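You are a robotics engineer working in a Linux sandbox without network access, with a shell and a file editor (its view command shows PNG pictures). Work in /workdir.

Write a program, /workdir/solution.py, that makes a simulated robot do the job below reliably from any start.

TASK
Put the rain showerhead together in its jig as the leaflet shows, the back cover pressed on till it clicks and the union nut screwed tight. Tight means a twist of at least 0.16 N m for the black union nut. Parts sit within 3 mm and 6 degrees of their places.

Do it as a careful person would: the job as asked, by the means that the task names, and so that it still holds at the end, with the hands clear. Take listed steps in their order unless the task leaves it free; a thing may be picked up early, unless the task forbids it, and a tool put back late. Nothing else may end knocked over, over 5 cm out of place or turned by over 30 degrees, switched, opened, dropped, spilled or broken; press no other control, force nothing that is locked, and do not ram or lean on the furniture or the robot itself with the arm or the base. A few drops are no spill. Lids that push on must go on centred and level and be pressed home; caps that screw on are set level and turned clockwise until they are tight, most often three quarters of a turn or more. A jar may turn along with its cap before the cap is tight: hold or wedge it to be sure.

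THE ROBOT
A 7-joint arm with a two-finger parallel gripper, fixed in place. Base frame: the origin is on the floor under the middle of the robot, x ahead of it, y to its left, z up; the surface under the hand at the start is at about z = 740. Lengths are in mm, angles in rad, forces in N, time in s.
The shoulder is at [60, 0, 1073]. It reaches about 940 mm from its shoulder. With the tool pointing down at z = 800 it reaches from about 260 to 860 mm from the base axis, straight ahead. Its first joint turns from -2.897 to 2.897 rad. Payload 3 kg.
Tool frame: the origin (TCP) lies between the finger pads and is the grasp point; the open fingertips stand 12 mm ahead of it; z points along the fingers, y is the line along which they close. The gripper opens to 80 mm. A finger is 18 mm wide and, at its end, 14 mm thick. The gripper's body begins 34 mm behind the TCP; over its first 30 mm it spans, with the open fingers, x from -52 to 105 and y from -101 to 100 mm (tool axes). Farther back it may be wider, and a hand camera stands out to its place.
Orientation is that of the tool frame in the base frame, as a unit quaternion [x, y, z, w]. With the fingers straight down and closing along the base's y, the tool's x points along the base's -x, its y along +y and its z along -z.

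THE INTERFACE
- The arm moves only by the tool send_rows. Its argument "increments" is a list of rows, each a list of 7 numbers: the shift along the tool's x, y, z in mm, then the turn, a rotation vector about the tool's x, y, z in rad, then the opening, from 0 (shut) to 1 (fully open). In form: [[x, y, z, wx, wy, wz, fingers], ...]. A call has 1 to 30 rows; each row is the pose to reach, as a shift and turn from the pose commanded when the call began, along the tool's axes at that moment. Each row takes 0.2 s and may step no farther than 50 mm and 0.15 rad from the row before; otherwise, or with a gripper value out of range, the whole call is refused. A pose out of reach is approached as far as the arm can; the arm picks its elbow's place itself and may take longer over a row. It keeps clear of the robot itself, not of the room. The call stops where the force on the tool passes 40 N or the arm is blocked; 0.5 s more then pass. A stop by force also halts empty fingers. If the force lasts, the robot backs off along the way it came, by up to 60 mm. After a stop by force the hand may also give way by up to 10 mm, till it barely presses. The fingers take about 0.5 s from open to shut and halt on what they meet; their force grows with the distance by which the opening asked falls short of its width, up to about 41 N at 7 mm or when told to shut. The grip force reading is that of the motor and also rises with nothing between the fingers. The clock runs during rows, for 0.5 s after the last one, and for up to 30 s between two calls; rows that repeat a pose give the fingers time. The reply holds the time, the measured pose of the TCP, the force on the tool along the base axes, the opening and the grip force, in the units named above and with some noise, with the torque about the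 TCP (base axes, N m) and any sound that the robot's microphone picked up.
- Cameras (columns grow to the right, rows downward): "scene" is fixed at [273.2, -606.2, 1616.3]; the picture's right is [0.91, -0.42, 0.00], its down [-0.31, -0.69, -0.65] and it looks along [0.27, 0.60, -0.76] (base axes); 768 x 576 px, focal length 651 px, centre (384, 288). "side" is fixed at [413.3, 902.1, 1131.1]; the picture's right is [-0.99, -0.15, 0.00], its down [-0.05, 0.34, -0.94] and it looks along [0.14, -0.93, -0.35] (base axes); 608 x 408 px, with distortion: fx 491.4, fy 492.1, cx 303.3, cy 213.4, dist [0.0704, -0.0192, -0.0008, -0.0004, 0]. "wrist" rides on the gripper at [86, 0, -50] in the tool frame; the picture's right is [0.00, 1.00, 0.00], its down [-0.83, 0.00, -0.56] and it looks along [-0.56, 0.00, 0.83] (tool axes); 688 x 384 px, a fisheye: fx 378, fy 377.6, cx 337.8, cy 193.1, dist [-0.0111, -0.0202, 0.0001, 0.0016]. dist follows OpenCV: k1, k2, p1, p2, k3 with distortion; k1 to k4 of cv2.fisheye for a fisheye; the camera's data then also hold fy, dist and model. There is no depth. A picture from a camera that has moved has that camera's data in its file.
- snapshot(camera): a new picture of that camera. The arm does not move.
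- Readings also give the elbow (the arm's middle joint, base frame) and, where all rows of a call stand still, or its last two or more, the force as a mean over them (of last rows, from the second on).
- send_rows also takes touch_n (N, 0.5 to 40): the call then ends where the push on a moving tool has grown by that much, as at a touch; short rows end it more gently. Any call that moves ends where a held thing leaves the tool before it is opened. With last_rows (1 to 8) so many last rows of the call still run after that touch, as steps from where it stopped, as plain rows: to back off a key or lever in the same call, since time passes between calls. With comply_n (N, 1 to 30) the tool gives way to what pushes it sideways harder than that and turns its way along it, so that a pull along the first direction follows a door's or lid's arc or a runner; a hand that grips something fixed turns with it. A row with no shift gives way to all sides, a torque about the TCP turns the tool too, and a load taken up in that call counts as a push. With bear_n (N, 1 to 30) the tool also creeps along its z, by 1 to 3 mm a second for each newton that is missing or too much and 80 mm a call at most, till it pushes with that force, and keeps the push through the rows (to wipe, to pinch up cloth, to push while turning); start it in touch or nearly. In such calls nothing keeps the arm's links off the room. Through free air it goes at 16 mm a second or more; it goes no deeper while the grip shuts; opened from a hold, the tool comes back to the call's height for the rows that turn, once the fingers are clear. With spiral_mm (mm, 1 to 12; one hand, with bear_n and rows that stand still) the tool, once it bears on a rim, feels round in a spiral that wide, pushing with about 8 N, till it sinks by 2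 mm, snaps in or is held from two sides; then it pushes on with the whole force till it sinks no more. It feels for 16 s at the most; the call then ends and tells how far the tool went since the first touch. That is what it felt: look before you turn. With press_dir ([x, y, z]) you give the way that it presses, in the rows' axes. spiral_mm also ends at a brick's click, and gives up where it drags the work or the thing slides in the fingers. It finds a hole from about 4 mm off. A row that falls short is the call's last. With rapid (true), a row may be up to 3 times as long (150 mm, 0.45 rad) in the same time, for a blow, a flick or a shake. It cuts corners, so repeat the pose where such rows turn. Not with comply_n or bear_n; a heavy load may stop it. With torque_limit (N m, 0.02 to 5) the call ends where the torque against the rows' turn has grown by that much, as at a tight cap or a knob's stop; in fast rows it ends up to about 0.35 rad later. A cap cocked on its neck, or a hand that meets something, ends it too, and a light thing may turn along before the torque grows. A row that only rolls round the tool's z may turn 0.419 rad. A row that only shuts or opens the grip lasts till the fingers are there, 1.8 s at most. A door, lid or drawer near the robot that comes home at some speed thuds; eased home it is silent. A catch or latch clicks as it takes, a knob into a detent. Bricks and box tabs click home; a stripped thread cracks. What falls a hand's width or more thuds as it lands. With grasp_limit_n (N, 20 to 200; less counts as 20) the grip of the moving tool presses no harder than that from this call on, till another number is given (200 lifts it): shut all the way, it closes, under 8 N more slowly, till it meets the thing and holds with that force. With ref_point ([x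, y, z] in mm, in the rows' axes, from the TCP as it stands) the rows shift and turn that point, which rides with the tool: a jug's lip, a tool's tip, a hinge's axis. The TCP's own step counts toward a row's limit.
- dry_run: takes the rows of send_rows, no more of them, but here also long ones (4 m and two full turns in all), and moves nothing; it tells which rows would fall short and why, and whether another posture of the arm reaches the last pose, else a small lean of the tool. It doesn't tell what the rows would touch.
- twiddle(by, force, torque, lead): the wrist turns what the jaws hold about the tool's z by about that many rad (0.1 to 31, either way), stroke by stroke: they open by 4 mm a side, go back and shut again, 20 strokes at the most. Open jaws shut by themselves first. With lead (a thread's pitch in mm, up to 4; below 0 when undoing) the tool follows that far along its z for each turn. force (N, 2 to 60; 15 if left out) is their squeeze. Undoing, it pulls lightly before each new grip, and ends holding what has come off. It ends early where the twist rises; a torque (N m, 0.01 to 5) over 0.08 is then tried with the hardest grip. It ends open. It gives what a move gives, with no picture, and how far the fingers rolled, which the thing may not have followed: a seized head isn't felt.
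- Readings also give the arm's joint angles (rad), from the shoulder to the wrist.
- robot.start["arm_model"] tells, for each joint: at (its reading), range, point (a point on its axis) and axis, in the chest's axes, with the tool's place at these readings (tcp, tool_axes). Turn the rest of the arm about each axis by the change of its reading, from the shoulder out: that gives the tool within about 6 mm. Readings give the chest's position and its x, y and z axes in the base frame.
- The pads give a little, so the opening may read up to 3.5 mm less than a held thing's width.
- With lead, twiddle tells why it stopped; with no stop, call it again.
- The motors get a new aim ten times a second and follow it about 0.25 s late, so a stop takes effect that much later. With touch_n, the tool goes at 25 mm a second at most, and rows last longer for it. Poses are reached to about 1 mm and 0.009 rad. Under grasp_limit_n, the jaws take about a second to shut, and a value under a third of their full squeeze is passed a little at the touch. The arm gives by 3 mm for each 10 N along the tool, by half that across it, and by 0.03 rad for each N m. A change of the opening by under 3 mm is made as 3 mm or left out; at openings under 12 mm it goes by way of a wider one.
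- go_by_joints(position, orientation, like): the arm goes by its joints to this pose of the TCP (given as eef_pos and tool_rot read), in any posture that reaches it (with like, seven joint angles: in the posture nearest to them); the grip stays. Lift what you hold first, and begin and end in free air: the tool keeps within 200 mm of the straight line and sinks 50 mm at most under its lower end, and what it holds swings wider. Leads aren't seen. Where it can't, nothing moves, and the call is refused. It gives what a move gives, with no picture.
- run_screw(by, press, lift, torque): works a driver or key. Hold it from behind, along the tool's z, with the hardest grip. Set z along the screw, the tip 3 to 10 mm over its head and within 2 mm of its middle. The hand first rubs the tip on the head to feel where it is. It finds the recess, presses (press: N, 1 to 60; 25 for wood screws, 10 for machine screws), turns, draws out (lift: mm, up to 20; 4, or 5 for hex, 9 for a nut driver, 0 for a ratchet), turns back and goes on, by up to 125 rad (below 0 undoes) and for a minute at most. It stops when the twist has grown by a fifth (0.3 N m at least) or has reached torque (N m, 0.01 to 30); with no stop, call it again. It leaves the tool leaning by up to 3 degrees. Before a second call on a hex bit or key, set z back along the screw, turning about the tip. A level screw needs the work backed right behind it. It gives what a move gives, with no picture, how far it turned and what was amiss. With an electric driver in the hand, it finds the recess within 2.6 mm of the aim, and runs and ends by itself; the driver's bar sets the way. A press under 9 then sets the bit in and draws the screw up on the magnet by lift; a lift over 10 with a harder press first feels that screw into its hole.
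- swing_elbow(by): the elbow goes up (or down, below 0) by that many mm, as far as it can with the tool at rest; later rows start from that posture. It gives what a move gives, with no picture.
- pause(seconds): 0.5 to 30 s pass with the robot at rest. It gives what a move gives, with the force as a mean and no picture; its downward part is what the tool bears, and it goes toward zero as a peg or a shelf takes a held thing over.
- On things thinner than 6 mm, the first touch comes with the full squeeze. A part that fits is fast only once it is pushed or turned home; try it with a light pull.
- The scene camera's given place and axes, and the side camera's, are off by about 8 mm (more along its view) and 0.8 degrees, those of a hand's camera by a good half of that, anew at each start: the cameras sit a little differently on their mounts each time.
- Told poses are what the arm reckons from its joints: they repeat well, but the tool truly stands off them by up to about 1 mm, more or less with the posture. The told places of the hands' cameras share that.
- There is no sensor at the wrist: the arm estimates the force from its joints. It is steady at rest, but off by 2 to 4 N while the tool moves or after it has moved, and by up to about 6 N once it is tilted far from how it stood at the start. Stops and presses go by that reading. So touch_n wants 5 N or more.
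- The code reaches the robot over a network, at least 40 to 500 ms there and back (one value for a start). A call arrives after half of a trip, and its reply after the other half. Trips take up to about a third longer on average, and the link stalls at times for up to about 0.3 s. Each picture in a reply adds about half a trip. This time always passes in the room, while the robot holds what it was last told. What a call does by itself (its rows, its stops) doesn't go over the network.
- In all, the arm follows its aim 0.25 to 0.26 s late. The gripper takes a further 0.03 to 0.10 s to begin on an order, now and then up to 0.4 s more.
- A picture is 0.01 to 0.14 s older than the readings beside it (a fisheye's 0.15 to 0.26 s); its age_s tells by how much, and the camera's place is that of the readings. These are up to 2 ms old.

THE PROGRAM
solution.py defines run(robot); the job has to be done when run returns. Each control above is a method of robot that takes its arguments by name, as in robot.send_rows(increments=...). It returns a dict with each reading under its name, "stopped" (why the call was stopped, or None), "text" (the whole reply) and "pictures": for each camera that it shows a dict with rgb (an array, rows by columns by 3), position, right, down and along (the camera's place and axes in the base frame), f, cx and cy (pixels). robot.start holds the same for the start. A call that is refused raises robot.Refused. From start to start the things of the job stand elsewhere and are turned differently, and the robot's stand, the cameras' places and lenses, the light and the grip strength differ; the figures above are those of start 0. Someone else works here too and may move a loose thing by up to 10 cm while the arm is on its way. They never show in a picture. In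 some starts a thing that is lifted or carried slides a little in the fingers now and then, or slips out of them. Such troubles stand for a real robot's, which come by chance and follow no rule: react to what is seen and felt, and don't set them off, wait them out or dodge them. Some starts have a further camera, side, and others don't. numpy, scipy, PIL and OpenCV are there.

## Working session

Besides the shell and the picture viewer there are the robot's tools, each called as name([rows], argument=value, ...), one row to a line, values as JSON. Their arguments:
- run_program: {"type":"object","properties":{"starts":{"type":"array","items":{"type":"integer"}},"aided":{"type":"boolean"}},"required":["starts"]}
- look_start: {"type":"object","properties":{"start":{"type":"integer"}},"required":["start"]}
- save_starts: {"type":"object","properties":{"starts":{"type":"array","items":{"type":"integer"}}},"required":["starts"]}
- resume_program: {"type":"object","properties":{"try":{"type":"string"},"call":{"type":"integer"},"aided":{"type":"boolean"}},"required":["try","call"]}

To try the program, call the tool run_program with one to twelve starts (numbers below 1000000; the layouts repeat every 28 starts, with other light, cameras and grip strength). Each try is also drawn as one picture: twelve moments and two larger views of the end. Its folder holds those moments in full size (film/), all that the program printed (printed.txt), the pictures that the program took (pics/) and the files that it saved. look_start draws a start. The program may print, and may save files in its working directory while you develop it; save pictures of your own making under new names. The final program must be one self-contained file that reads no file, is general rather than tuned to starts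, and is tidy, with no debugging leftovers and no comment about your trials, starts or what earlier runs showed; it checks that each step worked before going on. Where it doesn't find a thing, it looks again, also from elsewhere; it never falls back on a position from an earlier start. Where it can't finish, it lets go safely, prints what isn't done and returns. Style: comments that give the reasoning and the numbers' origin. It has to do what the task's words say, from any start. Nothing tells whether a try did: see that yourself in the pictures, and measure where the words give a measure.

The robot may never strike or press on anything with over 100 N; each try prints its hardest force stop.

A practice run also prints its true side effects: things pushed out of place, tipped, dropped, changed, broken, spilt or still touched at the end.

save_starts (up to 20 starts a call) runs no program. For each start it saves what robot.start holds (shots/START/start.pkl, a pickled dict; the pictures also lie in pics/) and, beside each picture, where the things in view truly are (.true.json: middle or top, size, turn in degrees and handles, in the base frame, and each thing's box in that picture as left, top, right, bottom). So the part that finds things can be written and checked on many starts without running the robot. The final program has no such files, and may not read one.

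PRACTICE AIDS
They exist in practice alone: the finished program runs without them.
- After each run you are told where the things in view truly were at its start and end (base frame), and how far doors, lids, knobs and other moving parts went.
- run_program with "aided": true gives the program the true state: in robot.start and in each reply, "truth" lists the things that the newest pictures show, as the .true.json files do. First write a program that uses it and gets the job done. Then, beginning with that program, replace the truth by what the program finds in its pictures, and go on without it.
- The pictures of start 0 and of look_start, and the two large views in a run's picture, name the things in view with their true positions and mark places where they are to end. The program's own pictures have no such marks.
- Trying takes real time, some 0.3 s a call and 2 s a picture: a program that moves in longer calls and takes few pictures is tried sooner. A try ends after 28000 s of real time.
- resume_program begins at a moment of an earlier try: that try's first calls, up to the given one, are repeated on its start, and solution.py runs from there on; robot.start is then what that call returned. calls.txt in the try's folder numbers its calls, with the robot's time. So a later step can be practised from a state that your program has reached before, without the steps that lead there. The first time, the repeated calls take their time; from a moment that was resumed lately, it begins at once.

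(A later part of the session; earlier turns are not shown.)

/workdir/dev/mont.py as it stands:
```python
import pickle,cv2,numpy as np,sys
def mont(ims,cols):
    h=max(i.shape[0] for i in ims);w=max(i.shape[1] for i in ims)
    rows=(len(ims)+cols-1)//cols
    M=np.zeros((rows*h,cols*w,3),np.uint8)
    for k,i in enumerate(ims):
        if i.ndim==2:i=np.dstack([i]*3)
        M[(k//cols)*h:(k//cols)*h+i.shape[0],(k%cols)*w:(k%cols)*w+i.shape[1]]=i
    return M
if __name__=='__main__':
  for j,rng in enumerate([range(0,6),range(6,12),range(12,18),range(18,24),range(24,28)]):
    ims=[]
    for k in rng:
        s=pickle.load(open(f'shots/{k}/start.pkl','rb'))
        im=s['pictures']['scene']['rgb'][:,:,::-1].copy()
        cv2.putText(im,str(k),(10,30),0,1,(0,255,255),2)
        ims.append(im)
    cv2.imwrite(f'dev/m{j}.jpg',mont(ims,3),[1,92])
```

View /workdir/dev/m0.jpg

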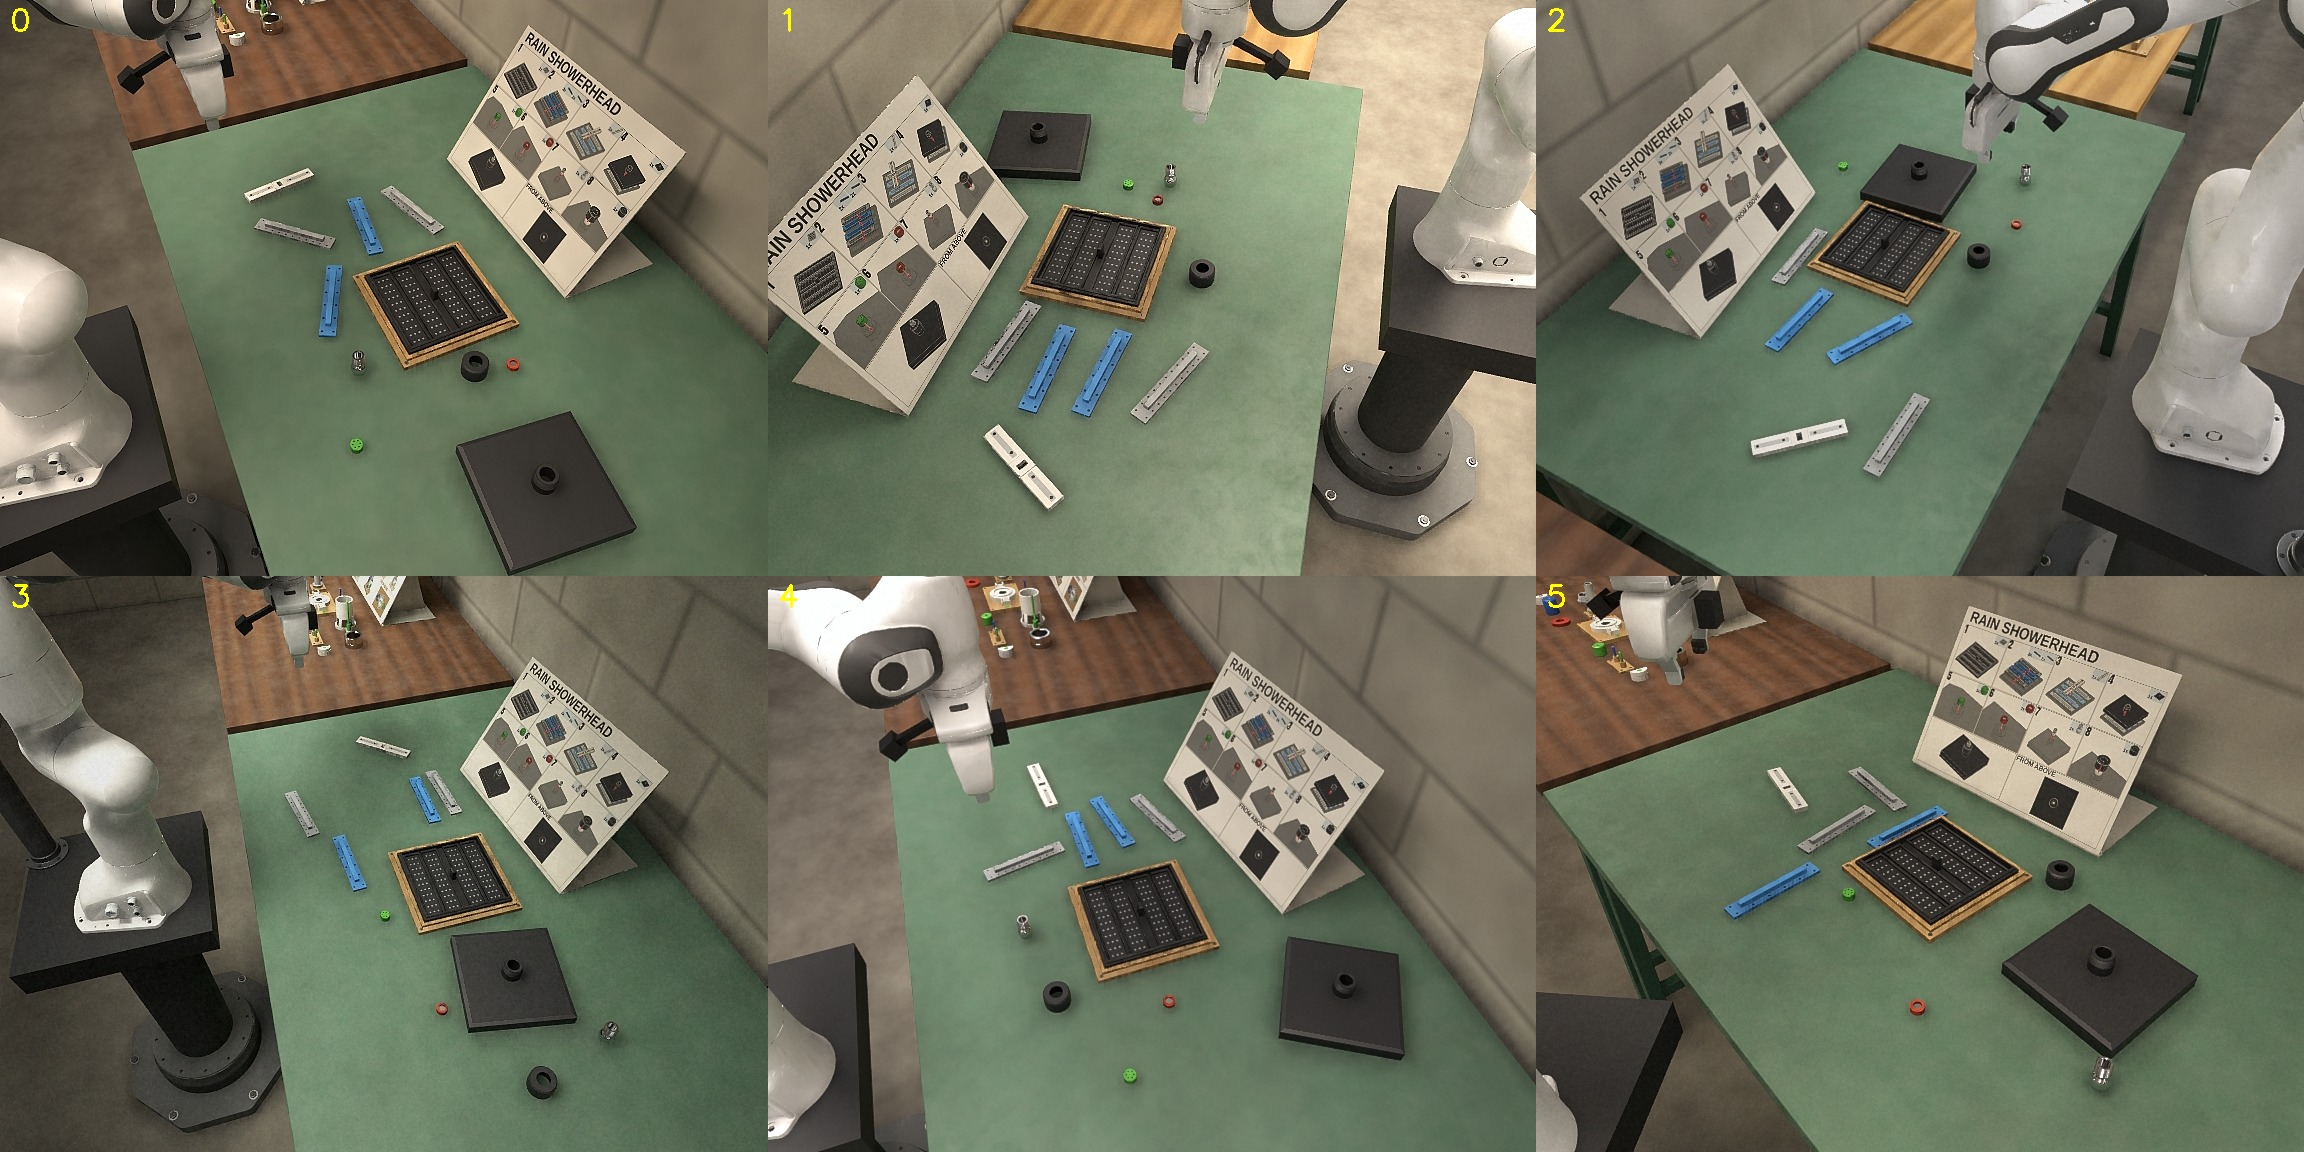

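View /workdir/dev/m4.jpg

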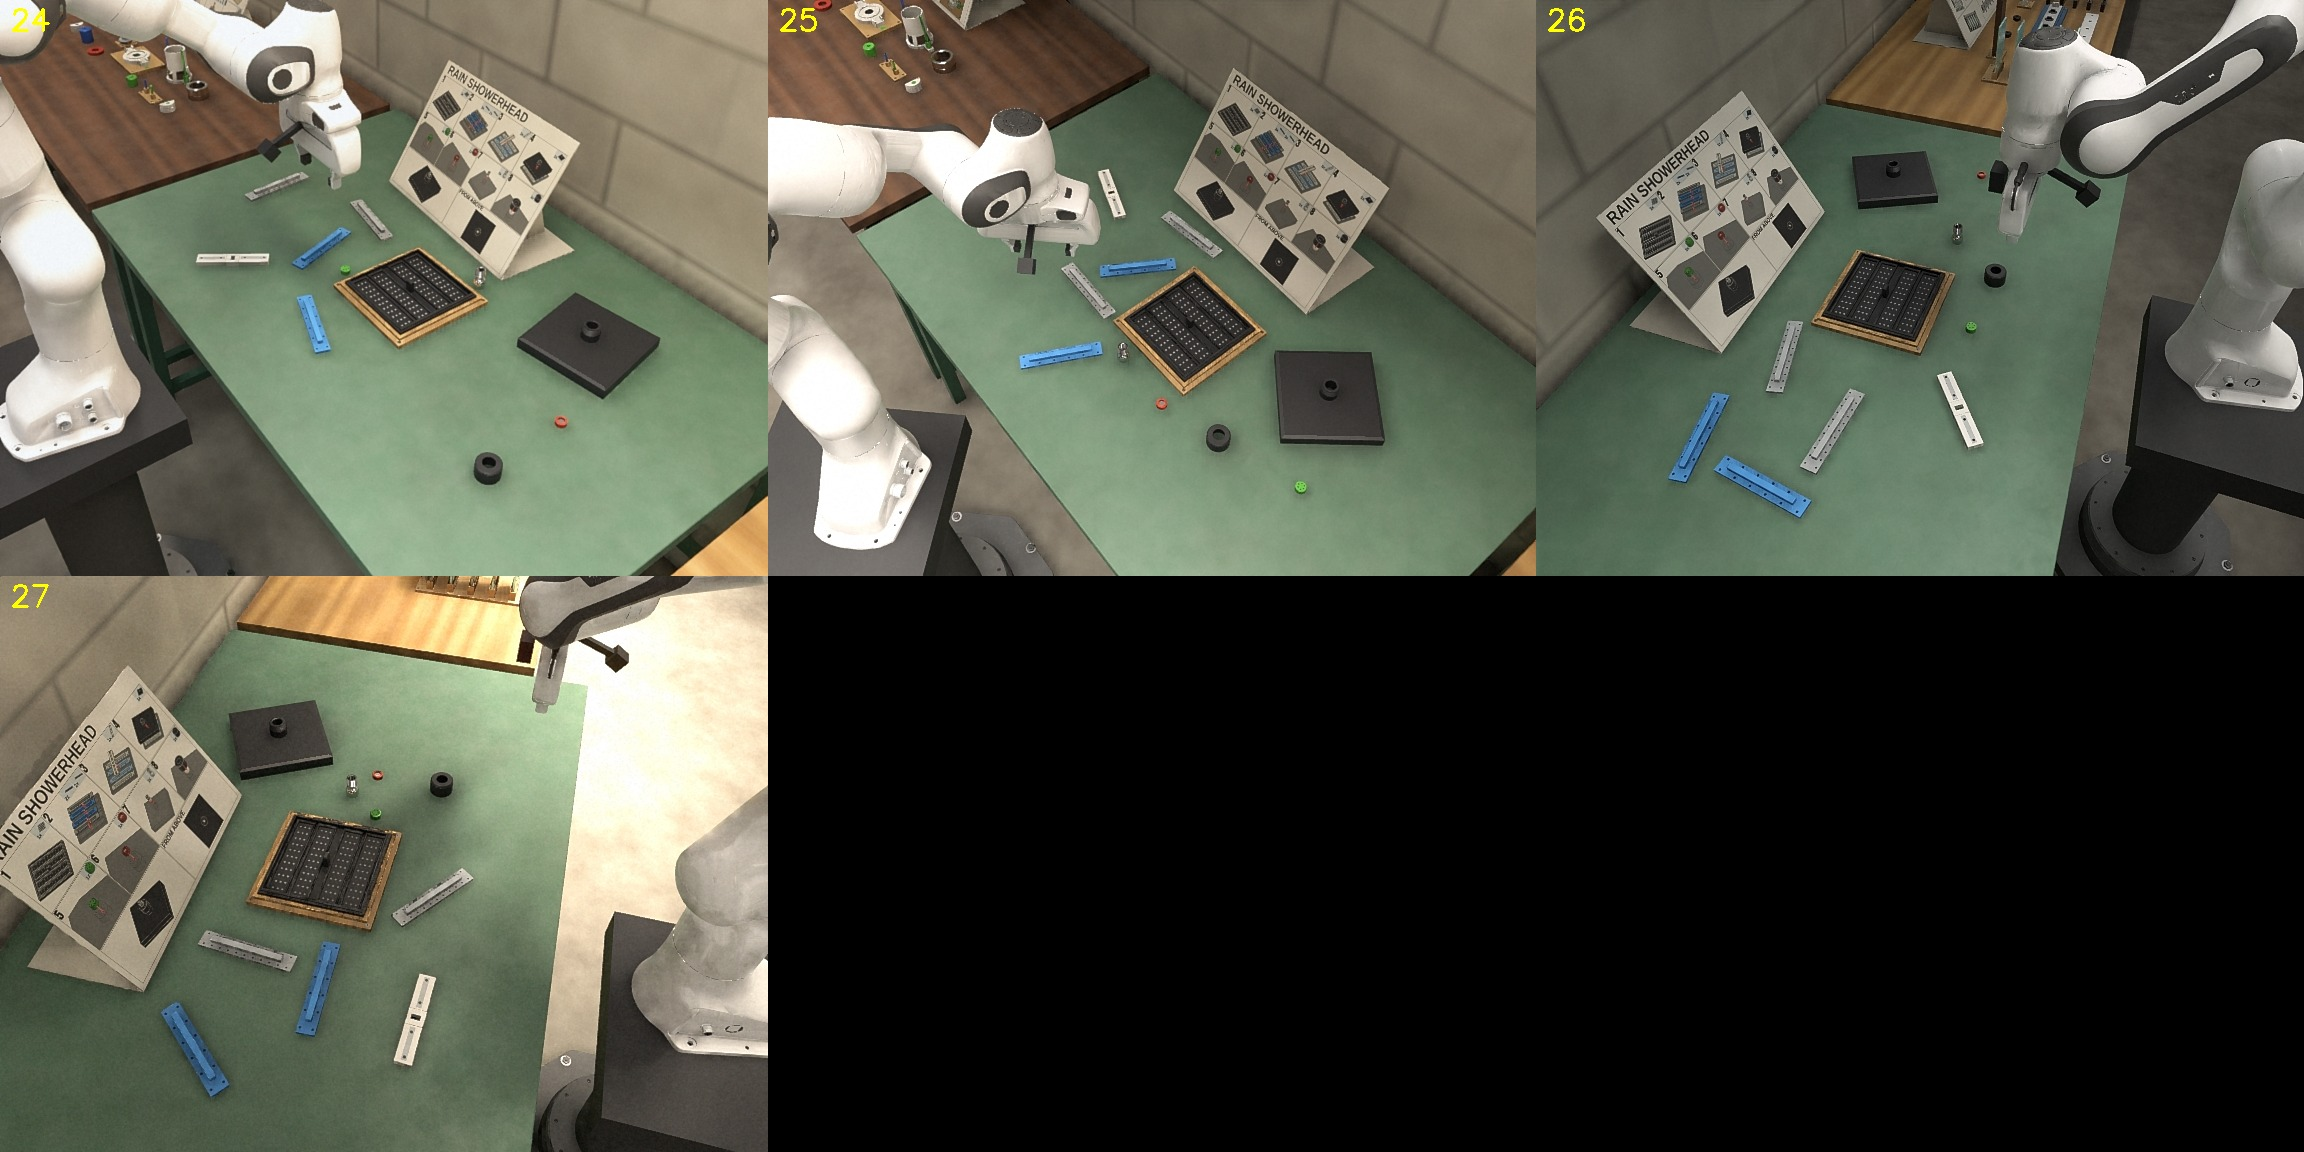

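```bash
cd /workdir; python3 -c "
import pickle,json
seen=set()
for k in range(28):
    s=pickle.load(open(f'shots/{k}/start.pkl','rb'))
    for c in s['pictures']:
        J=json.load(open(f'shots/{k}/pics/000_{c}.true.json'))
        for t in J['things']:
            if t['name'] not in seen or 'showerhead' in t['name']:
                seen.add(t['name']); print(k,c,t)
        if set(J)!={'time_s','things'}: print(J.keys())
"
```

```text
0 scene {'name': 'grey nozzle strip', 'centre': [481.0, 259.0, 747.0], 'size': [156.0, 28.0, 15.0], 'yaw': 135.0, 'tilt': 0, 'foot_top_z': [740.0, 755.0], 'box': [254, 218, 336, 250]}
0 scene {'name': 'blue nozzle strip', 'centre': [610.0, 227.0, 747.0], 'size': [156.0, 28.0, 15.0], 'yaw': -98.0, 'tilt': 0, 'foot_top_z': [740.0, 755.0], 'box': [347, 197, 383, 256]}
0 scene {'name': 'white water spreader', 'centre': [499.0, 400.0, 745.0], 'size': [26.0, 144.0, 10.0], 'yaw': 99.0, 'tilt': 0, 'foot_top_z': [740.0, 750.0], 'box': [244, 168, 314, 204]}
0 scene {'name': 'green flow limiter', 'centre': [417.0, -190.0, 746.0], 'size': [20.0, 20.0, 12.0], 'yaw': 107.0, 'tilt': 0, 'foot_top_z': [740.0, 752.0], 'box': [350, 438, 363, 454]}
0 scene {'name': 'red strainer washer', 'centre': [698.0, -163.0, 745.0], 'size': [20.0, 20.0, 10.0], 'yaw': 150.0, 'tilt': 0, 'foot_top_z': [740.0, 750.0], 'box': [507, 358, 520, 372]}
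0 scene {'name': 'chrome ball joint', 'centre': [472.0, -70.0, 762.0], 'size': [25.0, 25.0, 44.0], 'yaw': -150.0, 'tilt': 0, 'foot_top_z': [740.0, 784.0], 'box': [351, 351, 367, 376]}
0 scene {'name': 'shower back cover', 'centre': [624.0, -354.0, 766.0], 'size': [180.0, 180.0, 53.0], 'yaw': -97.0, 'tilt': 0, 'foot_top_z': [740.0, 793.0], 'box': [455, 411, 637, 576]}
0 scene {'name': 'black union nut', 'centre': [637.0, -145.0, 754.0], 'size': [42.0, 42.0, 28.0], 'yaw': 134.0, 'tilt': 0, 'foot_top_z': [740.0, 768.0], 'box': [460, 351, 489, 382]}
1 scene {'name': 'shower face plate', 'centre': [643.0, 206.0, 764.0], 'size': [180.0, 180.0, 29.0], 'yaw': -90.0, 'tilt': 0, 'foot_top_z': [750.0, 779.0], 'box': [263, 207, 398, 308]}
24 scene {'name': 'showerhead leaflet', 'centre': [928.0, 41.0, 873.0], 'size': [420.0, 193.0, 265.0], 'yaw': -95.0, 'tilt': 0, 'foot_top_z': [740.0, 1005.0], 'box': [389, 60, 580, 281]}
24 wrist {'name': 'showerhead leaflet', 'centre': [928.0, 41.0, 873.0], 'size': [420.0, 193.0, 265.0], 'yaw': -95.0, 'tilt': 0, 'foot_top_z': [740.0, 1005.0], 'box': [168, 288, 538, 468]}
24 side {'name': 'showerhead leaflet', 'centre': [928.0, 41.0, 873.0], 'size': [420.0, 193.0, 265.0], 'yaw': -95.0, 'tilt': 0, 'foot_top_z': [740.0, 1005.0], 'box': [12, 78, 249, 261]}
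```

```bash
cd /workdir; cat > dev/base.py <<'E'
import numpy as np, cv2, pickle, time
from scipy.spatial.transform import Rotation as Rot

def down(yaw, lean=0.0):
    """tool down; yaw = direction in which the camera looks"""
    R0 = np.diag([-1., 1., -1.])
    return Rot.from_euler('z', yaw).as_matrix() @ Rot.from_euler('y', -lean).as_matrix() @ R0

class Arm:
    def __init__(s, robot):
        s.r = robot; s.last = robot.start
        s.p = np.array(robot.start['eef_pos'], float)
        s.R = Rot.from_quat(robot.start['tool_rot']).as_matrix()
        s.g = min(1., robot.start['grip_width']/80)
        s.n = 0
    def meas(s):
        return np.array(s.last['eef_pos'], float), Rot.from_quat(s.last['tool_rot']).as_matrix()
    def go(s, p, R=None, g=None, step=40., rstep=0.13, hold=0, show=True, **kw):
        p = np.array(p, float); R = s.R if R is None else R
        g = s.g if g is None else g
        while True:
            d = s.R.T @ (p - s.p); w = Rot.from_matrix(s.R.T @ R).as_rotvec()
            n = max(1, int(np.ceil(max(np.linalg.norm(d)/step, np.linalg.norm(w)/rstep))))
            m = min(n, 30-hold)
            rows = [[*(d*(i+1)/n), *(w*(i+1)/n), g] for i in range(m)]
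            if m == n: rows += [rows[-1]]*hold
            rows = [[float(v) for v in r] for r in rows]
            s.last = s.r.send_rows(increments=rows, **kw)
            s.g = g
            s.p = s.p + s.R @ (d*m/n); s.R = s.R @ Rot.from_rotvec(w*m/n).as_matrix()
            if show: print('GO', s.p.round(1), '->', s.last['text'].replace('\n', ' | '), list(s.last.get('pictures', {})))
            if s.last['stopped']:
                s.p, s.R = s.meas(); return s.last
            if m == n: return s.last
    def snap(s, name, cam='wrist'):
        r = s.r.snapshot(camera=cam)
        pic = r['pictures'][cam]
        pickle.dump({'pic': pic, 'reply': {k: v for k, v in r.items() if k != 'pictures'}, 'last': {k: v for k, v in s.last.items() if k != 'pictures'}}, open(f'{name}.pkl', 'wb'))
        return r
CAM = np.array([86., 0, -50]); ALONG = np.array([-.56, 0, .83])
def view(target, dist, R):
    return np.array(target) - R @ (CAM + ALONG*dist)
E
cat dev/base.py > solution.py; cat >> solution.py <<'E'
def run(robot):
    a = Arm(robot)
    print(robot.start.get('truth'))
    # leaflet
    yaw = np.radians(-5)
    c = np.array([928, 41, 873.]); u = np.array([np.sin(-yaw), np.cos(yaw), 0]); f = np.array([np.cos(yaw), np.sin(yaw), 0])
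    up = f*0.57 + np.array([0, 0, .82])
    R = down(yaw, np.radians(20))
    a.go(view(c, 330, R), R); r = a.snap('leaf_all'); print(r['text'], r.keys())
    for j, v in enumerate([70, -10]):
        for i, h in enumerate([150, 50, -50, -150][::1 if j == 0 else -1]):
            a.go(view(c + u*h + up*v, 150, R), R); a.snap(f'leaf_{j}{i}')
    a.go(view(c + u*80 + up*-60, 170, R), R); a.snap('leaf_20')
    a.go(view(c + u*-80 + up*-60, 170, R), R); a.snap('leaf_21')
    a.go(view(c, 330, R), R)
    R = down(0)
    for name, t, dist in [('plate', [643, -94, 760], 190), ('plate2', [643, -94, 760], 130), ('blue', [586, 131, 747], 150), ('grey', [727, 156, 747], 150), ('white', [417, 200, 745], 150), ('green', [582, 37, 746], 120),
                          ('red', [648, -490, 745], 120), ('nut', [487, -494, 754], 130), ('ball', [770, -150, 762], 150), ('cover', [818, -389, 780], 190)]:
        p = view(t, dist, R)
        if name == 'ball': p = view(t, dist, down(-1.2)); 
        a.go([a.p[0], a.p[1], 900])
        Rr = down(-1.2) if name == 'ball' else down(-0.4) if name == 'cover' else R
        p = view(t, dist, Rr)
        a.go([p[0], p[1], 900], Rr); a.go(p); a.snap(name)
    a.go([a.p[0], a.p[1], 900])
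E
```

```text
(no output)
```

run_program(starts=[24], aided=true)

```text
start 24: the program ran to its end; ended at 69 s after 64 calls; force stops 0; side effects: none; picture: runs/003_start24/film.png
truly, at the start (base frame, mm): grey nozzle strip middle [628.0, 389.0, 747.0], turned 3.0 degrees; blue nozzle strip middle [586.0, 131.0, 747.0], turned 17.0 degrees; blue nozzle strip middle [449.0, -55.0, 747.0], turned 71.0 degrees; grey nozzle strip middle [727.0, 156.0, 747.0], turned -99.0 degrees; white water spreader middle [417.0, 200.0, 745.0], turned -125.0 degrees; green flow limiter middle [582.0, 37.0, 746.0], turned -108.0 degrees; red strainer washer middle [648.0, -490.0, 745.0], turned 161.0 degrees; chrome ball joint middle [770.0, -150.0, 762.0], turned -134.0 degrees; shower back cover middle [818.0, -389.0, 766.0], turned 10.0 degrees; black union nut middle [487.0, -494.0, 754.0], turned -13.0 degrees; shower face plate middle [643.0, -94.0, 764.0], turned -90.0 degrees; showerhead leaflet middle [928.0, 41.0, 873.0], turned -95.0 degrees
truly, at the end (base frame, mm): grey nozzle strip middle [628.0, 389.0, 747.0], turned 3.0 degrees; blue nozzle strip middle [586.0, 131.0, 747.0], turned 17.0 degrees; blue nozzle strip middle [449.0, -55.0, 747.0], turned 71.0 degrees; grey nozzle strip middle [727.0, 156.0, 747.0], turned -99.0 degrees; white water spreader middle [417.0, 200.0, 745.0], turned -125.0 degrees; green flow limiter middle [582.0, 37.0, 746.0], turned -108.0 degrees; red strainer washer middle [648.0, -490.0, 745.0], turned 161.0 degrees; chrome ball joint middle [770.0, -150.0, 762.0], turned -134.0 degrees; shower back cover middle [818.0, -389.0, 766.0], turned 10.0 degrees; black union nut middle [487.0,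 -494.0, 754.0], turned -13.0 degrees; shower face plate middle [643.0, -94.0, 764.0], turned -90.0 degrees
1] | chest axes: [[1.0, 0.0001, 0.0], [-0.0001, 1.0, 0.0001], [0.0, -0.0001, 1.0]] []
GO [ 770.7 -151.9  836.5] -> time: 63.7 | eef_pos: [722.0, -184.4, 847.6] | tool_rot: [0.564, 0.826, -0.001, 0.0] | ft_force: [-0.9, 1.7, -1.8] | moment: [-0.24, -0.18, -0.07] | grip_width: 80.1 | grip_force: 0.1 | joint angles: [-0.148, 0.703, -0.143, 1.642, 0.127, 0.806, 0.853] | elbow: [322.1, -51.0, 1261.0] | joints allow a turn about the tool's z of: [1.571, -5.061] | chest position: [-0.1, 0.0, 1073.1] | chest axes: [[1.0, 0.0, 0.0], [0.0, 1.0, 0.0], [0.0, 0.0, 1.0]] []
GO [ 770.7 -151.9  900. ] -> time: 65.1 | eef_pos: [721.6, -184.4, 911.1] | tool_rot: [0.564, 0.826, -0.001, 0.0] | ft_force: [-2.5, -0.5, -1.7] | moment: [-0.04, -0.35, -0.02] | grip_width: 80.1 | grip_force: 0.0 | joint angles: [-0.138, 0.6, -0.159, 1.637, 0.112, 0.915, 0.862] | elbow: [301.9, -47.1, 1288.0] | joints allow a turn about the tool's z of: [1.571, -5.061] | chest position: [-0.1, 0.0, 1073.1] | chest axes: [[1.0, 0.0, 0.0], [0.0, 1.0, 0.0], [0.0, 0.0, 1.0]] []
GO [ 799.2 -381.1  900. ] -> time: 67.3 | eef_pos: [749.9, -413.4, 912.1] | tool_rot: [0.197, 0.98, 0.001, -0.001] | ft_force: [-0.5, 0.7, 0.1] | moment: [-0.24, -0.22, -0.14] | grip_width: 80.1 | grip_force: 0.1 | joint angles: [-0.524, 1.194, -0.049, 0.572, 0.047, 1.379, -0.155] | elbow: [339.1, -165.9, 1113.0] | joints allow a turn about the tool's z of: [2.269, -3.491] | chest position: [-0.1, 0.1, 1073.1] | chest axes: [[1.0, -0.0001, 0.0], [0.0001, 1.0, -0.0001], [0.0, 0.0001, 1.0]] []
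GO [ 799.2 -381.1  887.7] -> time: 68.1 | eef_pos: [749.6, -413.7, 899.2] | tool_rot: [0.198, 0.98, 0.0, -0.002] | ft_force: [0.5, 1.7, 1.0] | moment: [-0.31, 0.02, 0.04] | grip_width: 80.1 | grip_force: 0.1 | joint angles: [-0.524, 1.196, -0.049, 0.6, 0.047, 1.349, -0.154] | elbow: [338.8, -166.0, 1112.1] | joints allow a turn about the tool's z of: [2.269, -3.491] | chest position: [-0.1, 0.0, 1073.1] | chest axes: [[1.0, 0.0, 0.0], [0.0, 1.0, 0.0], [0.0, 0.0, 1.0]] []
GO [ 799.2 -381.1  900. ] -> time: 69.2 | eef_pos: [749.6, -413.5, 910.7] | tool_rot: [0.198, 0.98, 0.0, -0.002] | ft_force: [0.7, -1.3, -2.6] | moment: [-0.1, 0.05, -0.14] | grip_width: 80.1 | grip_force: 0.0 | joint angles: [-0.524, 1.192, -0.049, 0.579, 0.047, 1.375, -0.152] | elbow: [338.9, -166.1, 1113.0] | joints allow a turn about the tool's z of: [2.269, -3.491] | chest position: [-0.0, 0.0, 1073.1] | chest axes: [[1.0, 0.0, 0.0], [0.0, 1.0, 0.0], [0.0, 0.0, 1.0]] []
```

```bash
cd /workdir; ls runs/003_start24 runs/003_start24/pics; cat runs/003_start24/calls.txt | head -20; cut -c1-260 runs/003_start24/printed.txt | head -80
```

```text
runs/003_start24:
ball.pkl
blue.pkl
calls.txt
cover.pkl
film
film.png
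green.pkl
grey.pkl
leaf_00.pkl
leaf_01.pkl
leaf_02.pkl
leaf_03.pkl
leaf_10.pkl
leaf_11.pkl
leaf_12.pkl
leaf_13.pkl
leaf_20.pkl
leaf_21.pkl
leaf_all.pkl
nut.pkl
pics
plate.pkl
plate2.pkl
printed.txt
red.pkl
solution.py
white.pkl

runs/003_start24/pics:
000_scene.json
000_scene.png
000_side.json
000_side.png
000_wrist.json
000_wrist.png
002_wrist.json
002_wrist.png
004_wrist.json
004_wrist.png
007_wrist.json
007_wrist.png
009_wrist.json
009_wrist.png
011_wrist.json
011_wrist.png
013_wrist.json
013_wrist.png
016_wrist.json
016_wrist.png
018_wrist.json
018_wrist.png
020_wrist.json
020_wrist.png
022_wrist.json
022_wrist.png
025_wrist.json
025_wrist.png
031_wrist.json
031_wrist.png
035_wrist.json
035_wrist.png
040_wrist.json
040_wrist.png
045_wrist.json
045_wrist.png
050_wrist.json
050_wrist.png
055_wrist.json
055_wrist.png
060_wrist.json
060_wrist.png
064_wrist.json
064_wrist.png
069_wrist.json
069_wrist.png
074_wrist.json
074_wrist.png
1 2.0 s send_rows
2 2.2 s snapshot
3 4.5 s send_rows
4 4.7 s snapshot
5 6.1 s send_rows
6 6.3 s snapshot
7 7.6 s send_rows
8 7.8 s snapshot
9 9.2 s send_rows
10 9.3 s snapshot
11 10.4 s send_rows
12 10.6 s snapshot
13 11.9 s send_rows
14 12.1 s snapshot
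15 13.4 s send_rows
16 13.6 s snapshot
17 14.9 s send_rows
18 15.1 s snapshot
19 16.5 s send_rows
20 16.6 s snapshot
[{'name': 'grey nozzle strip', 'centre': [628.0, 389.0, 747.0], 'size': [156.0, 28.0, 15.0], 'yaw': 3.0, 'tilt': 0, 'foot_top_z': [740.0, 755.0]}, {'name': 'blue nozzle strip', 'centre': [586.0, 131.0, 747.0], 'size': [156.0, 28.0, 15.0], 'yaw': 17.0, 'tilt': 
GO [ 759.2   55.8 1049.6] -> time: 2.0 | eef_pos: [759.6, 55.2, 1049.5] | tool_rot: [0.046, 0.984, -0.008, 0.173] | ft_force: [-2.6, 0.2, -1.7] | moment: [-0.18, -0.3, -0.1] | grip_width: 80.1 | grip_force: 0.1 | joint angles: [0.073, 0.326, 0.016, 1.796, -0.1
taken dict_keys(['stopped', 'text', 'taken', 'truth', 'pictures'])
GO [ 957.3  189.  1001.1] -> time: 4.5 | eef_pos: [908.4, 155.9, 1012.3] | tool_rot: [0.045, 0.984, -0.008, 0.173] | ft_force: [-1.1, -0.3, 0.4] | moment: [-0.3, 0.02, 0.06] | grip_width: 80.1 | grip_force: 0.1 | joint angles: [0.199, 1.164, 0.009, 0.473, -0.1
GO [ 948.6   89.4 1001.1] -> time: 6.1 | eef_pos: [899.1, 57.3, 1012.2] | tool_rot: [0.043, 0.984, -0.006, 0.174] | ft_force: [-1.0, 0.7, 0.4] | moment: [-0.19, -0.14, 0.02] | grip_width: 80.1 | grip_force: 0.1 | joint angles: [0.049, 0.885, 0.051, 0.979, -0.1
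GO [ 939.9  -10.2 1001.1] -> time: 7.6 | eef_pos: [891.3, -41.9, 1012.2] | tool_rot: [0.043, 0.984, -0.006, 0.174] | ft_force: [0.0, -1.5, -0.7] | moment: [0.0, 0.13, -0.08] | grip_width: 80.1 | grip_force: 0.0 | joint angles: [-0.087, 0.831, 0.063, 1.077, -0.
GO [ 931.2 -109.8 1001.1] -> time: 9.2 | eef_pos: [881.7, -142.0, 1011.8] | tool_rot: [0.044, 0.984, -0.006, 0.174] | ft_force: [1.2, -0.9, 0.5] | moment: [0.05, 0.21, -0.05] | grip_width: 80.1 | grip_force: 0.1 | joint angles: [-0.222, 0.843, 0.073, 1.056, -0
GO [ 885.7 -105.9  935.5] -> time: 10.4 | eef_pos: [836.4, -138.7, 947.0] | tool_rot: [0.045, 0.983, -0.007, 0.176] | ft_force: [-2.2, -0.6, -0.5] | moment: [-0.02, -0.28, -0.04] | grip_width: 80.1 | grip_force: 0.1 | joint angles: [-0.239, 0.721, 0.073, 1.443
GO [894.5  -6.3 935.5] -> time: 11.9 | eef_pos: [845.3, -39.3, 946.7] | tool_rot: [0.046, 0.984, -0.009, 0.174] | ft_force: [-0.7, 0.3, -1.7] | moment: [-0.16, -0.22, 0.01] | grip_width: 80.1 | grip_force: 0.1 | joint angles: [-0.08, 0.712, 0.042, 1.457, -0.07
GO [903.2  93.4 935.5] -> time: 13.4 | eef_pos: [853.9, 59.9, 946.3] | tool_rot: [0.046, 0.984, -0.009, 0.173] | ft_force: [-1.9, -0.9, -0.3] | moment: [-0.13, -0.21, -0.08] | grip_width: 80.1 | grip_force: 0.2 | joint angles: [0.072, 0.749, 0.014, 1.389, -0.1
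GO [911.9 193.  935.5] -> time: 14.9 | eef_pos: [863.0, 160.3, 946.2] | tool_rot: [0.045, 0.984, -0.009, 0.173] | ft_force: [0.0, -1.0, 0.5] | moment: [-0.1, 0.02, 0.0] | grip_width: 80.1 | grip_force: 0.1 | joint angles: [0.215, 0.843, -0.005, 1.22, -0.148, 0
GO [861.3 127.1 906.3] -> time: 16.5 | eef_pos: [811.9, 95.5, 917.4] | tool_rot: [0.044, 0.984, -0.006, 0.175] | ft_force: [-0.9, 1.2, 0.3] | moment: [-0.21, -0.04, -0.11] | grip_width: 80.1 | grip_force: 0.0 | joint angles: [0.134, 0.667, -0.003, 1.611, -0.14
GO [847.3 -32.2 906.3] -> time: 18.2 | eef_pos: [798.5, -63.9, 917.4] | tool_rot: [0.043, 0.984, -0.006, 0.174] | ft_force: [1.0, 2.1, -1.8] | moment: [-0.2, 0.09, -0.11] | grip_width: 80.1 | grip_force: 0.1 | joint angles: [-0.136, 0.618, 0.054, 1.703, -0.054
GO [ 759.2   55.8 1049.6] -> time: 20.1 | eef_pos: [710.1, 23.1, 1059.6] | tool_rot: [0.045, 0.984, -0.008, 0.173] | ft_force: [-0.5, 1.3, -1.8] | moment: [-0.26, -0.04, 0.09] | grip_width: 80.1 | grip_force: 0.1 | joint angles: [-0.016, 0.166, 0.059, 2.0, -0.
GO [759.2  55.8 900. ] -> time: 21.5 | eef_pos: [710.4, 23.5, 911.0] | tool_rot: [0.045, 0.984, -0.007, 0.174] | ft_force: [-1.3, 0.0, 0.0] | moment: [-0.17, -0.09, -0.09] | grip_width: 80.1 | grip_force: 0.1 | joint angles: [0.009, 0.403, 0.021, 2.087, -0.161
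GO [622.6 -94.  900. ] -> time: 23.5 | eef_pos: [573.0, -126.4, 911.1] | tool_rot: [0.001, 1.0, 0.002, 0.0] | ft_force: [0.4, 1.8, 1.3] | moment: [-0.39, 0.03, -0.08] | grip_width: 80.1 | grip_force: 0.0 | joint angles: [-0.291, 0.182, 0.049, 2.293, -0.009, 0.
GO [622.6 -94.  867.7] -> time: 24.5 | eef_pos: [573.4, -126.2, 878.4] | tool_rot: [0.001, 1.0, 0.0, -0.001] | ft_force: [-0.3, 2.3, 0.4] | moment: [-0.37, -0.07, 0.02] | grip_width: 80.1 | grip_force: 0.0 | joint angles: [-0.288, 0.251, 0.045, 2.299, -0.021, 
GO [622.6 -94.  900. ] -> time: 25.6 | eef_pos: [573.0, -126.5, 911.2] | tool_rot: [0.001, 1.0, 0.0, 0.0] | ft_force: [0.1, -0.1, -0.9] | moment: [-0.04, 0.07, -0.11] | grip_width: 80.1 | grip_force: 0.0 | joint angles: [-0.288, 0.182, 0.045, 2.293, -0.014, 0.
GO [656.2 -94.  900. ] -> time: 26.5 | eef_pos: [607.7, -126.1, 911.2] | tool_rot: [0.001, 1.0, 0.0, -0.001] | ft_force: [-2.3, -1.9, -1.1] | moment: [-0.18, -0.29, -0.02] | grip_width: 80.1 | grip_force: 0.0 | joint angles: [-0.274, 0.264, 0.049, 2.169, -0.02
GO [656.2 -94.  817.9] -> time: 27.7 | eef_pos: [607.2, -126.0, 829.3] | tool_rot: [0.001, 1.0, 0.0, 0.0] | ft_force: [-0.7, -0.3, -0.1] | moment: [-0.06, -0.14, 0.05] | grip_width: 80.1 | grip_force: 0.0 | joint angles: [-0.309, 0.436, 0.079, 2.175, -0.066, 0
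GO [656.2 -94.  900. ] -> time: 29.2 | eef_pos: [606.8, -126.2, 910.6] | tool_rot: [0.001, 1.0, 0.0, 0.0] | ft_force: [-0.5, 1.6, -0.9] | moment: [-0.38, -0.24, -0.09] | grip_width: 80.1 | grip_force: 0.1 | joint angles: [-0.318, 0.264, 0.093, 2.175, -0.037, 0
GO [588. 131. 900.] -> time: 31.1 | eef_pos: [539.1, 98.6, 911.1] | tool_rot: [0.001, 1.0, -0.001, 0.0] | ft_force: [-1.3, -0.2, -1.9] | moment: [-0.04, -0.28, -0.1] | grip_width: 80.1 | grip_force: 0.0 | joint angles: [-0.056, 0.087, 0.257, 2.429, -0.042, 0.6
GO [588.  131.  821.5] -> time: 32.2 | eef_pos: [539.4, 99.0, 833.0] | tool_rot: [0.001, 1.0, 0.0, -0.001] | ft_force: [-1.0, -0.7, -1.3] | moment: [-0.23, -0.11, -0.02] | grip_width: 80.1 | grip_force: 0.1 | joint angles: [-0.03, 0.286, 0.215, 2.429, -0.141, 
GO [588. 131. 900.] -> time: 33.5 | eef_pos: [538.5, 98.2, 911.0] | tool_rot: [0.001, 1.0, 0.0, 0.0] | ft_force: [0.0, 1.3, -0.8] | moment: [-0.09, -0.05, -0.21] | grip_width: 80.1 | grip_force: 0.1 | joint angles: [-0.056, 0.087, 0.257, 2.431, -0.037, 0.625, 
GO [729. 156. 900.] -> time: 34.9 | eef_pos: [680.0, 123.6, 911.6] | tool_rot: [0.001, 1.0, 0.0, -0.002] | ft_force: [-0.4, 1.1, 0.7] | moment: [-0.33, -0.1, -0.05] | grip_width: 80.1 | grip_force: 0.1 | joint angles: [-0.005, 0.452, 0.218, 1.887, -0.129, 0.82
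GO [729.  156.  821.5] -> time: 36.1 | eef_pos: [679.8, 123.8, 832.3] | tool_rot: [0.001, 1.0, 0.0, -0.001] | ft_force: [-2.5, -1.0, -0.6] | moment: [0.0, -0.28, 0.11] | grip_width: 80.1 | grip_force: 0.0 | joint angles: [0.017, 0.593, 0.187, 1.892, -0.168, 0.
GO [729. 156. 900.] -> time: 37.4 | eef_pos: [680.0, 123.3, 911.0] | tool_rot: [0.001, 1.0, 0.0, 0.0] | ft_force: [0.0, 0.1, -1.8] | moment: [-0.19, 0.03, -0.21] | grip_width: 80.1 | grip_force: 0.1 | joint angles: [0.0, 0.45, 0.211, 1.89, -0.126, 0.813, 0.278
GO [419. 200. 900.] -> time: 39.7 | eef_pos: [369.7, 167.5, 910.7] | tool_rot: [0.001, 1.0, 0.0, 0.002] | ft_force: [0.6, -0.5, 0.1] | moment: [0.08, -0.09, -0.04] | grip_width: 80.1 | grip_force: 0.0 | joint angles: [0.141, -0.305, 0.403, 2.864, 0.218, 0.569,
GO [419.  200.  819.5] -> time: 41.0 | eef_pos: [370.4, 167.6, 830.9] | tool_rot: [0.001, 1.0, -0.001, -0.001] | ft_force: [2.2, 0.6, -0.7] | moment: [-0.28, 0.1, 0.16] | grip_width: 80.1 | grip_force: 0.0 | joint angles: [0.047, 0.014, 0.442, 2.869, -0.024, 0
GO [419. 200. 900.] -> time: 42.4 | eef_pos: [369.7, 168.2, 911.2] | tool_rot: [0.001, 1.0, 0.0, 0.0] | ft_force: [-0.4, -0.9, -0.8] | moment: [0.01, -0.17, -0.07] | grip_width: 80.1 | grip_force: 0.1 | joint angles: [0.129, -0.307, 0.417, 2.862, 0.23, 0.574, 
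GO [600.8  37.  900. ] -> time: 45.3 | eef_pos: [551.8, 5.7, 911.0] | tool_rot: [0.001, 1.0, 0.0, 0.0] | ft_force: [-1.0, 0.3, -0.9] | moment: [-0.23, -0.17, -0.05] | grip_width: 80.1 | grip_force: 0.1 | joint angles: [-0.159, 0.094, 0.168, 2.419, -0.026, 0.63
GO [600.8  37.  795.6] -> time: 47.3 | eef_pos: [551.7, 4.3, 807.1] | tool_rot: [0.001, 1.0, 0.0, 0.0] | ft_force: [1.3, 0.5, 0.8] | moment: [-0.37, 0.16, 0.06] | grip_width: 80.1 | grip_force: 0.1 | joint angles: [-0.131, 0.356, 0.122, 2.414, -0.115, 0.379, 0
GO [600.8  37.  900. ] -> time: 48.8 | eef_pos: [551.4, 4.3, 911.3] | tool_rot: [0.001, 1.0, 0.0, 0.0] | ft_force: [0.4, -0.5, -1.1] | moment: [-0.06, -0.06, -0.12] | grip_width: 80.1 | grip_force: 0.1 | joint angles: [-0.157, 0.093, 0.164, 2.423, -0.024, 0.62
GO [ 666.8 -490.   900. ] -> time: 52.3 | eef_pos: [617.1, -522.8, 911.0] | tool_rot: [0.001, 1.0, 0.002, -0.001] | ft_force: [0.6, 0.6, -1.0] | moment: [-0.16, 0.13, -0.1] | grip_width: 80.1 | grip_force: 0.0 | joint angles: [-0.702, 0.876, -0.082, 1.148, 0.0
GO [ 666.8 -490.   794.6] -> time: 53.7 | eef_pos: [617.3, -522.4, 805.9] | tool_rot: [0.001, 1.0, 0.0, 0.0] | ft_force: [-0.7, -0.5, -1.5] | moment: [-0.11, 0.07, -0.1] | grip_width: 80.1 | grip_force: 0.1 | joint angles: [-0.705, 1.035, -0.075, 1.145, 0.079,
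GO [ 666.8 -490.   900. ] -> time: 55.2 | eef_pos: [617.0, -522.5, 910.1] | tool_rot: [0.001, 1.0, 0.001, -0.001] | ft_force: [-1.3, -0.6, -2.6] | moment: [-0.05, -0.13, 0.0] | grip_width: 80.1 | grip_force: 0.1 | joint angles: [-0.702, 0.874, -0.082, 1.154, 0
GO [ 500.2 -494.   900. ] -> time: 56.8 | eef_pos: [450.9, -526.4, 910.8] | tool_rot: [0.0, 1.0, 0.0, 0.001] | ft_force: [-0.3, 0.1, -1.5] | moment: [-0.13, 0.02, 0.01] | grip_width: 80.1 | grip_force: 0.1 | joint angles: [-0.822, 0.508, -0.122, 1.789, 0.082, 
GO [ 500.2 -494.   811.9] -> time: 58.1 | eef_pos: [450.9, -526.6, 823.4] | tool_rot: [0.001, 1.0, 0.0, 0.0] | ft_force: [-0.3, -0.7, -0.9] | moment: [-0.01, 0.09, -0.12] | grip_width: 80.1 | grip_force: 0.0 | joint angles: [-0.859, 0.661, -0.079, 1.787, 0.075
GO [ 500.2 -494.   900. ] -> time: 59.6 | eef_pos: [450.7, -525.7, 911.0] | tool_rot: [0.001, 1.0, 0.0, 0.0] | ft_force: [-0.7, 1.3, -0.2] | moment: [-0.34, -0.25, -0.01] | grip_width: 80.1 | grip_force: 0.0 | joint angles: [-0.848, 0.504, -0.093, 1.791, 0.059
GO [ 770.7 -151.9  900. ] -> time: 62.5 | eef_pos: [722.3, -185.1, 910.8] | tool_rot: [0.566, 0.824, -0.001, 0.001] | ft_force: [-2.6, 0.0, 0.4] | moment: [-0.2, -0.17, 0.08] | grip_width: 80.1 | grip_force: 0.0 | joint angles: [-0.14, 0.6, -0.157, 1.637, 0.10
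GO [ 770.7 -151.9  836.5] -> time: 63.7 | eef_pos: [722.0, -184.4, 847.6] | tool_rot: [0.564, 0.826, -0.001, 0.0] | ft_force: [-0.9, 1.7, -1.8] | moment: [-0.24, -0.18, -0.07] | grip_width: 80.1 | grip_force: 0.1 | joint angles: [-0.148, 0.703, -0.143, 1.642, 
GO [ 770.7 -151.9  900. ] -> time: 65.1 | eef_pos: [721.6, -184.4, 911.1] | tool_rot: [0.564, 0.826, -0.001, 0.0] | ft_force: [-2.5, -0.5, -1.7] | moment: [-0.04, -0.35, -0.02] | grip_width: 80.1 | grip_force: 0.0 | joint angles: [-0.138, 0.6, -0.159, 1.637, 0
GO [ 799.2 -381.1  900. ] -> time: 67.3 | eef_pos: [749.9, -413.4, 912.1] | tool_rot: [0.197, 0.98, 0.001, -0.001] | ft_force: [-0.5, 0.7, 0.1] | moment: [-0.24, -0.22, -0.14] | grip_width: 80.1 | grip_force: 0.1 | joint angles: [-0.524, 1.194, -0.049, 0.572, 
GO [ 799.2 -381.1  887.7] -> time: 68.1 | eef_pos: [749.6, -413.7, 899.2] | tool_rot: [0.198, 0.98, 0.0, -0.002] | ft_force: [0.5, 1.7, 1.0] | moment: [-0.31, 0.02, 0.04] | grip_width: 80.1 | grip_force: 0.1 | joint angles: [-0.524, 1.196, -0.049, 0.6, 0.047, 
GO [ 799.2 -381.1  900. ] -> time: 69.2 | eef_pos: [749.6, -413.5, 910.7] | tool_rot: [0.198, 0.98, 0.0, -0.002] | ft_force: [0.7, -1.3, -2.6] | moment: [-0.1, 0.05, -0.14] | grip_width: 80.1 | grip_force: 0.0 | joint angles: [-0.524, 1.192, -0.049, 0.579, 0.0
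```

```bash
cd /workdir; sed -n 4p runs/003_start24/printed.txt; python3 - <<'E'
import pickle,cv2,sys
sys.path.insert(0,'dev')
from mont import mont
def L(n): return pickle.load(open(f'runs/003_start24/{n}.pkl','rb'))['pic']['rgb'][::-1,::-1,::-1]
d=pickle.load(open(f'runs/003_start24/leaf_00.pkl','rb'))
print({k:v for k,v in d['last'].items() if k not in('text','truth')})
cv2.imwrite('dev/a.png',cv2.resize(L('leaf_all'),None,fx=2.5,fy=2.5,interpolation=cv2.INTER_CUBIC))
cv2.imwrite('dev/b.png',mont([L(f'leaf_{n}') for n in ['00','01','02','03','13','12','11','10','20','21']],3))
E
```

```text
GO [ 957.3  189.  1001.1] -> time: 4.5 | eef_pos: [908.4, 155.9, 1012.3] | tool_rot: [0.045, 0.984, -0.008, 0.173] | ft_force: [-1.1, -0.3, 0.4] | moment: [-0.3, 0.02, 0.06] | grip_width: 80.1 | grip_force: 0.1 | joint angles: [0.199, 1.164, 0.009, 0.473, -0.115, 1.169, 0.319] | elbow: [375.9, 63.8, 1121.9] | out of reach, approached as far as the arm can: row 6 (row 6: the arm is stretched; short by 25.0 mm and 0.0 rad) | joints allow a turn about the tool's z of: [1.745, -4.014] | chest position: [-0.1, 0.0, 1073.1] | chest axes: [[1.0, 0.0, 0.0], [0.0, 1.0, 0.0], [0.0, 0.0, 1.0]] []
{'stopped': None, 'time': 4.5, 'eef_pos': [908.4, 155.9, 1012.3], 'tool_rot': [0.045, 0.984, -0.008, 0.173], 'ft_force': [-1.1, -0.3, 0.4], 'moment': [-0.3, 0.02, 0.06], 'grip_width': 80.1, 'grip_force': 0.1, 'joint angles': [0.199, 1.164, 0.009, 0.473, -0.115, 1.169, 0.319], 'elbow': [375.9, 63.8, 1121.9], 'out of reach, approached as far as the arm can': 'row 6 (row 6: the arm is stretched; short by 25.0 mm and 0.0 rad)', "joints allow a turn about the tool's z of": [1.745, -4.014], 'chest position': [-0.1, 0.0, 1073.1], 'chest axes': [[1.0, 0.0, 0.0], [0.0, 1.0, 0.0], [0.0, 0.0, 1.0]]}
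```

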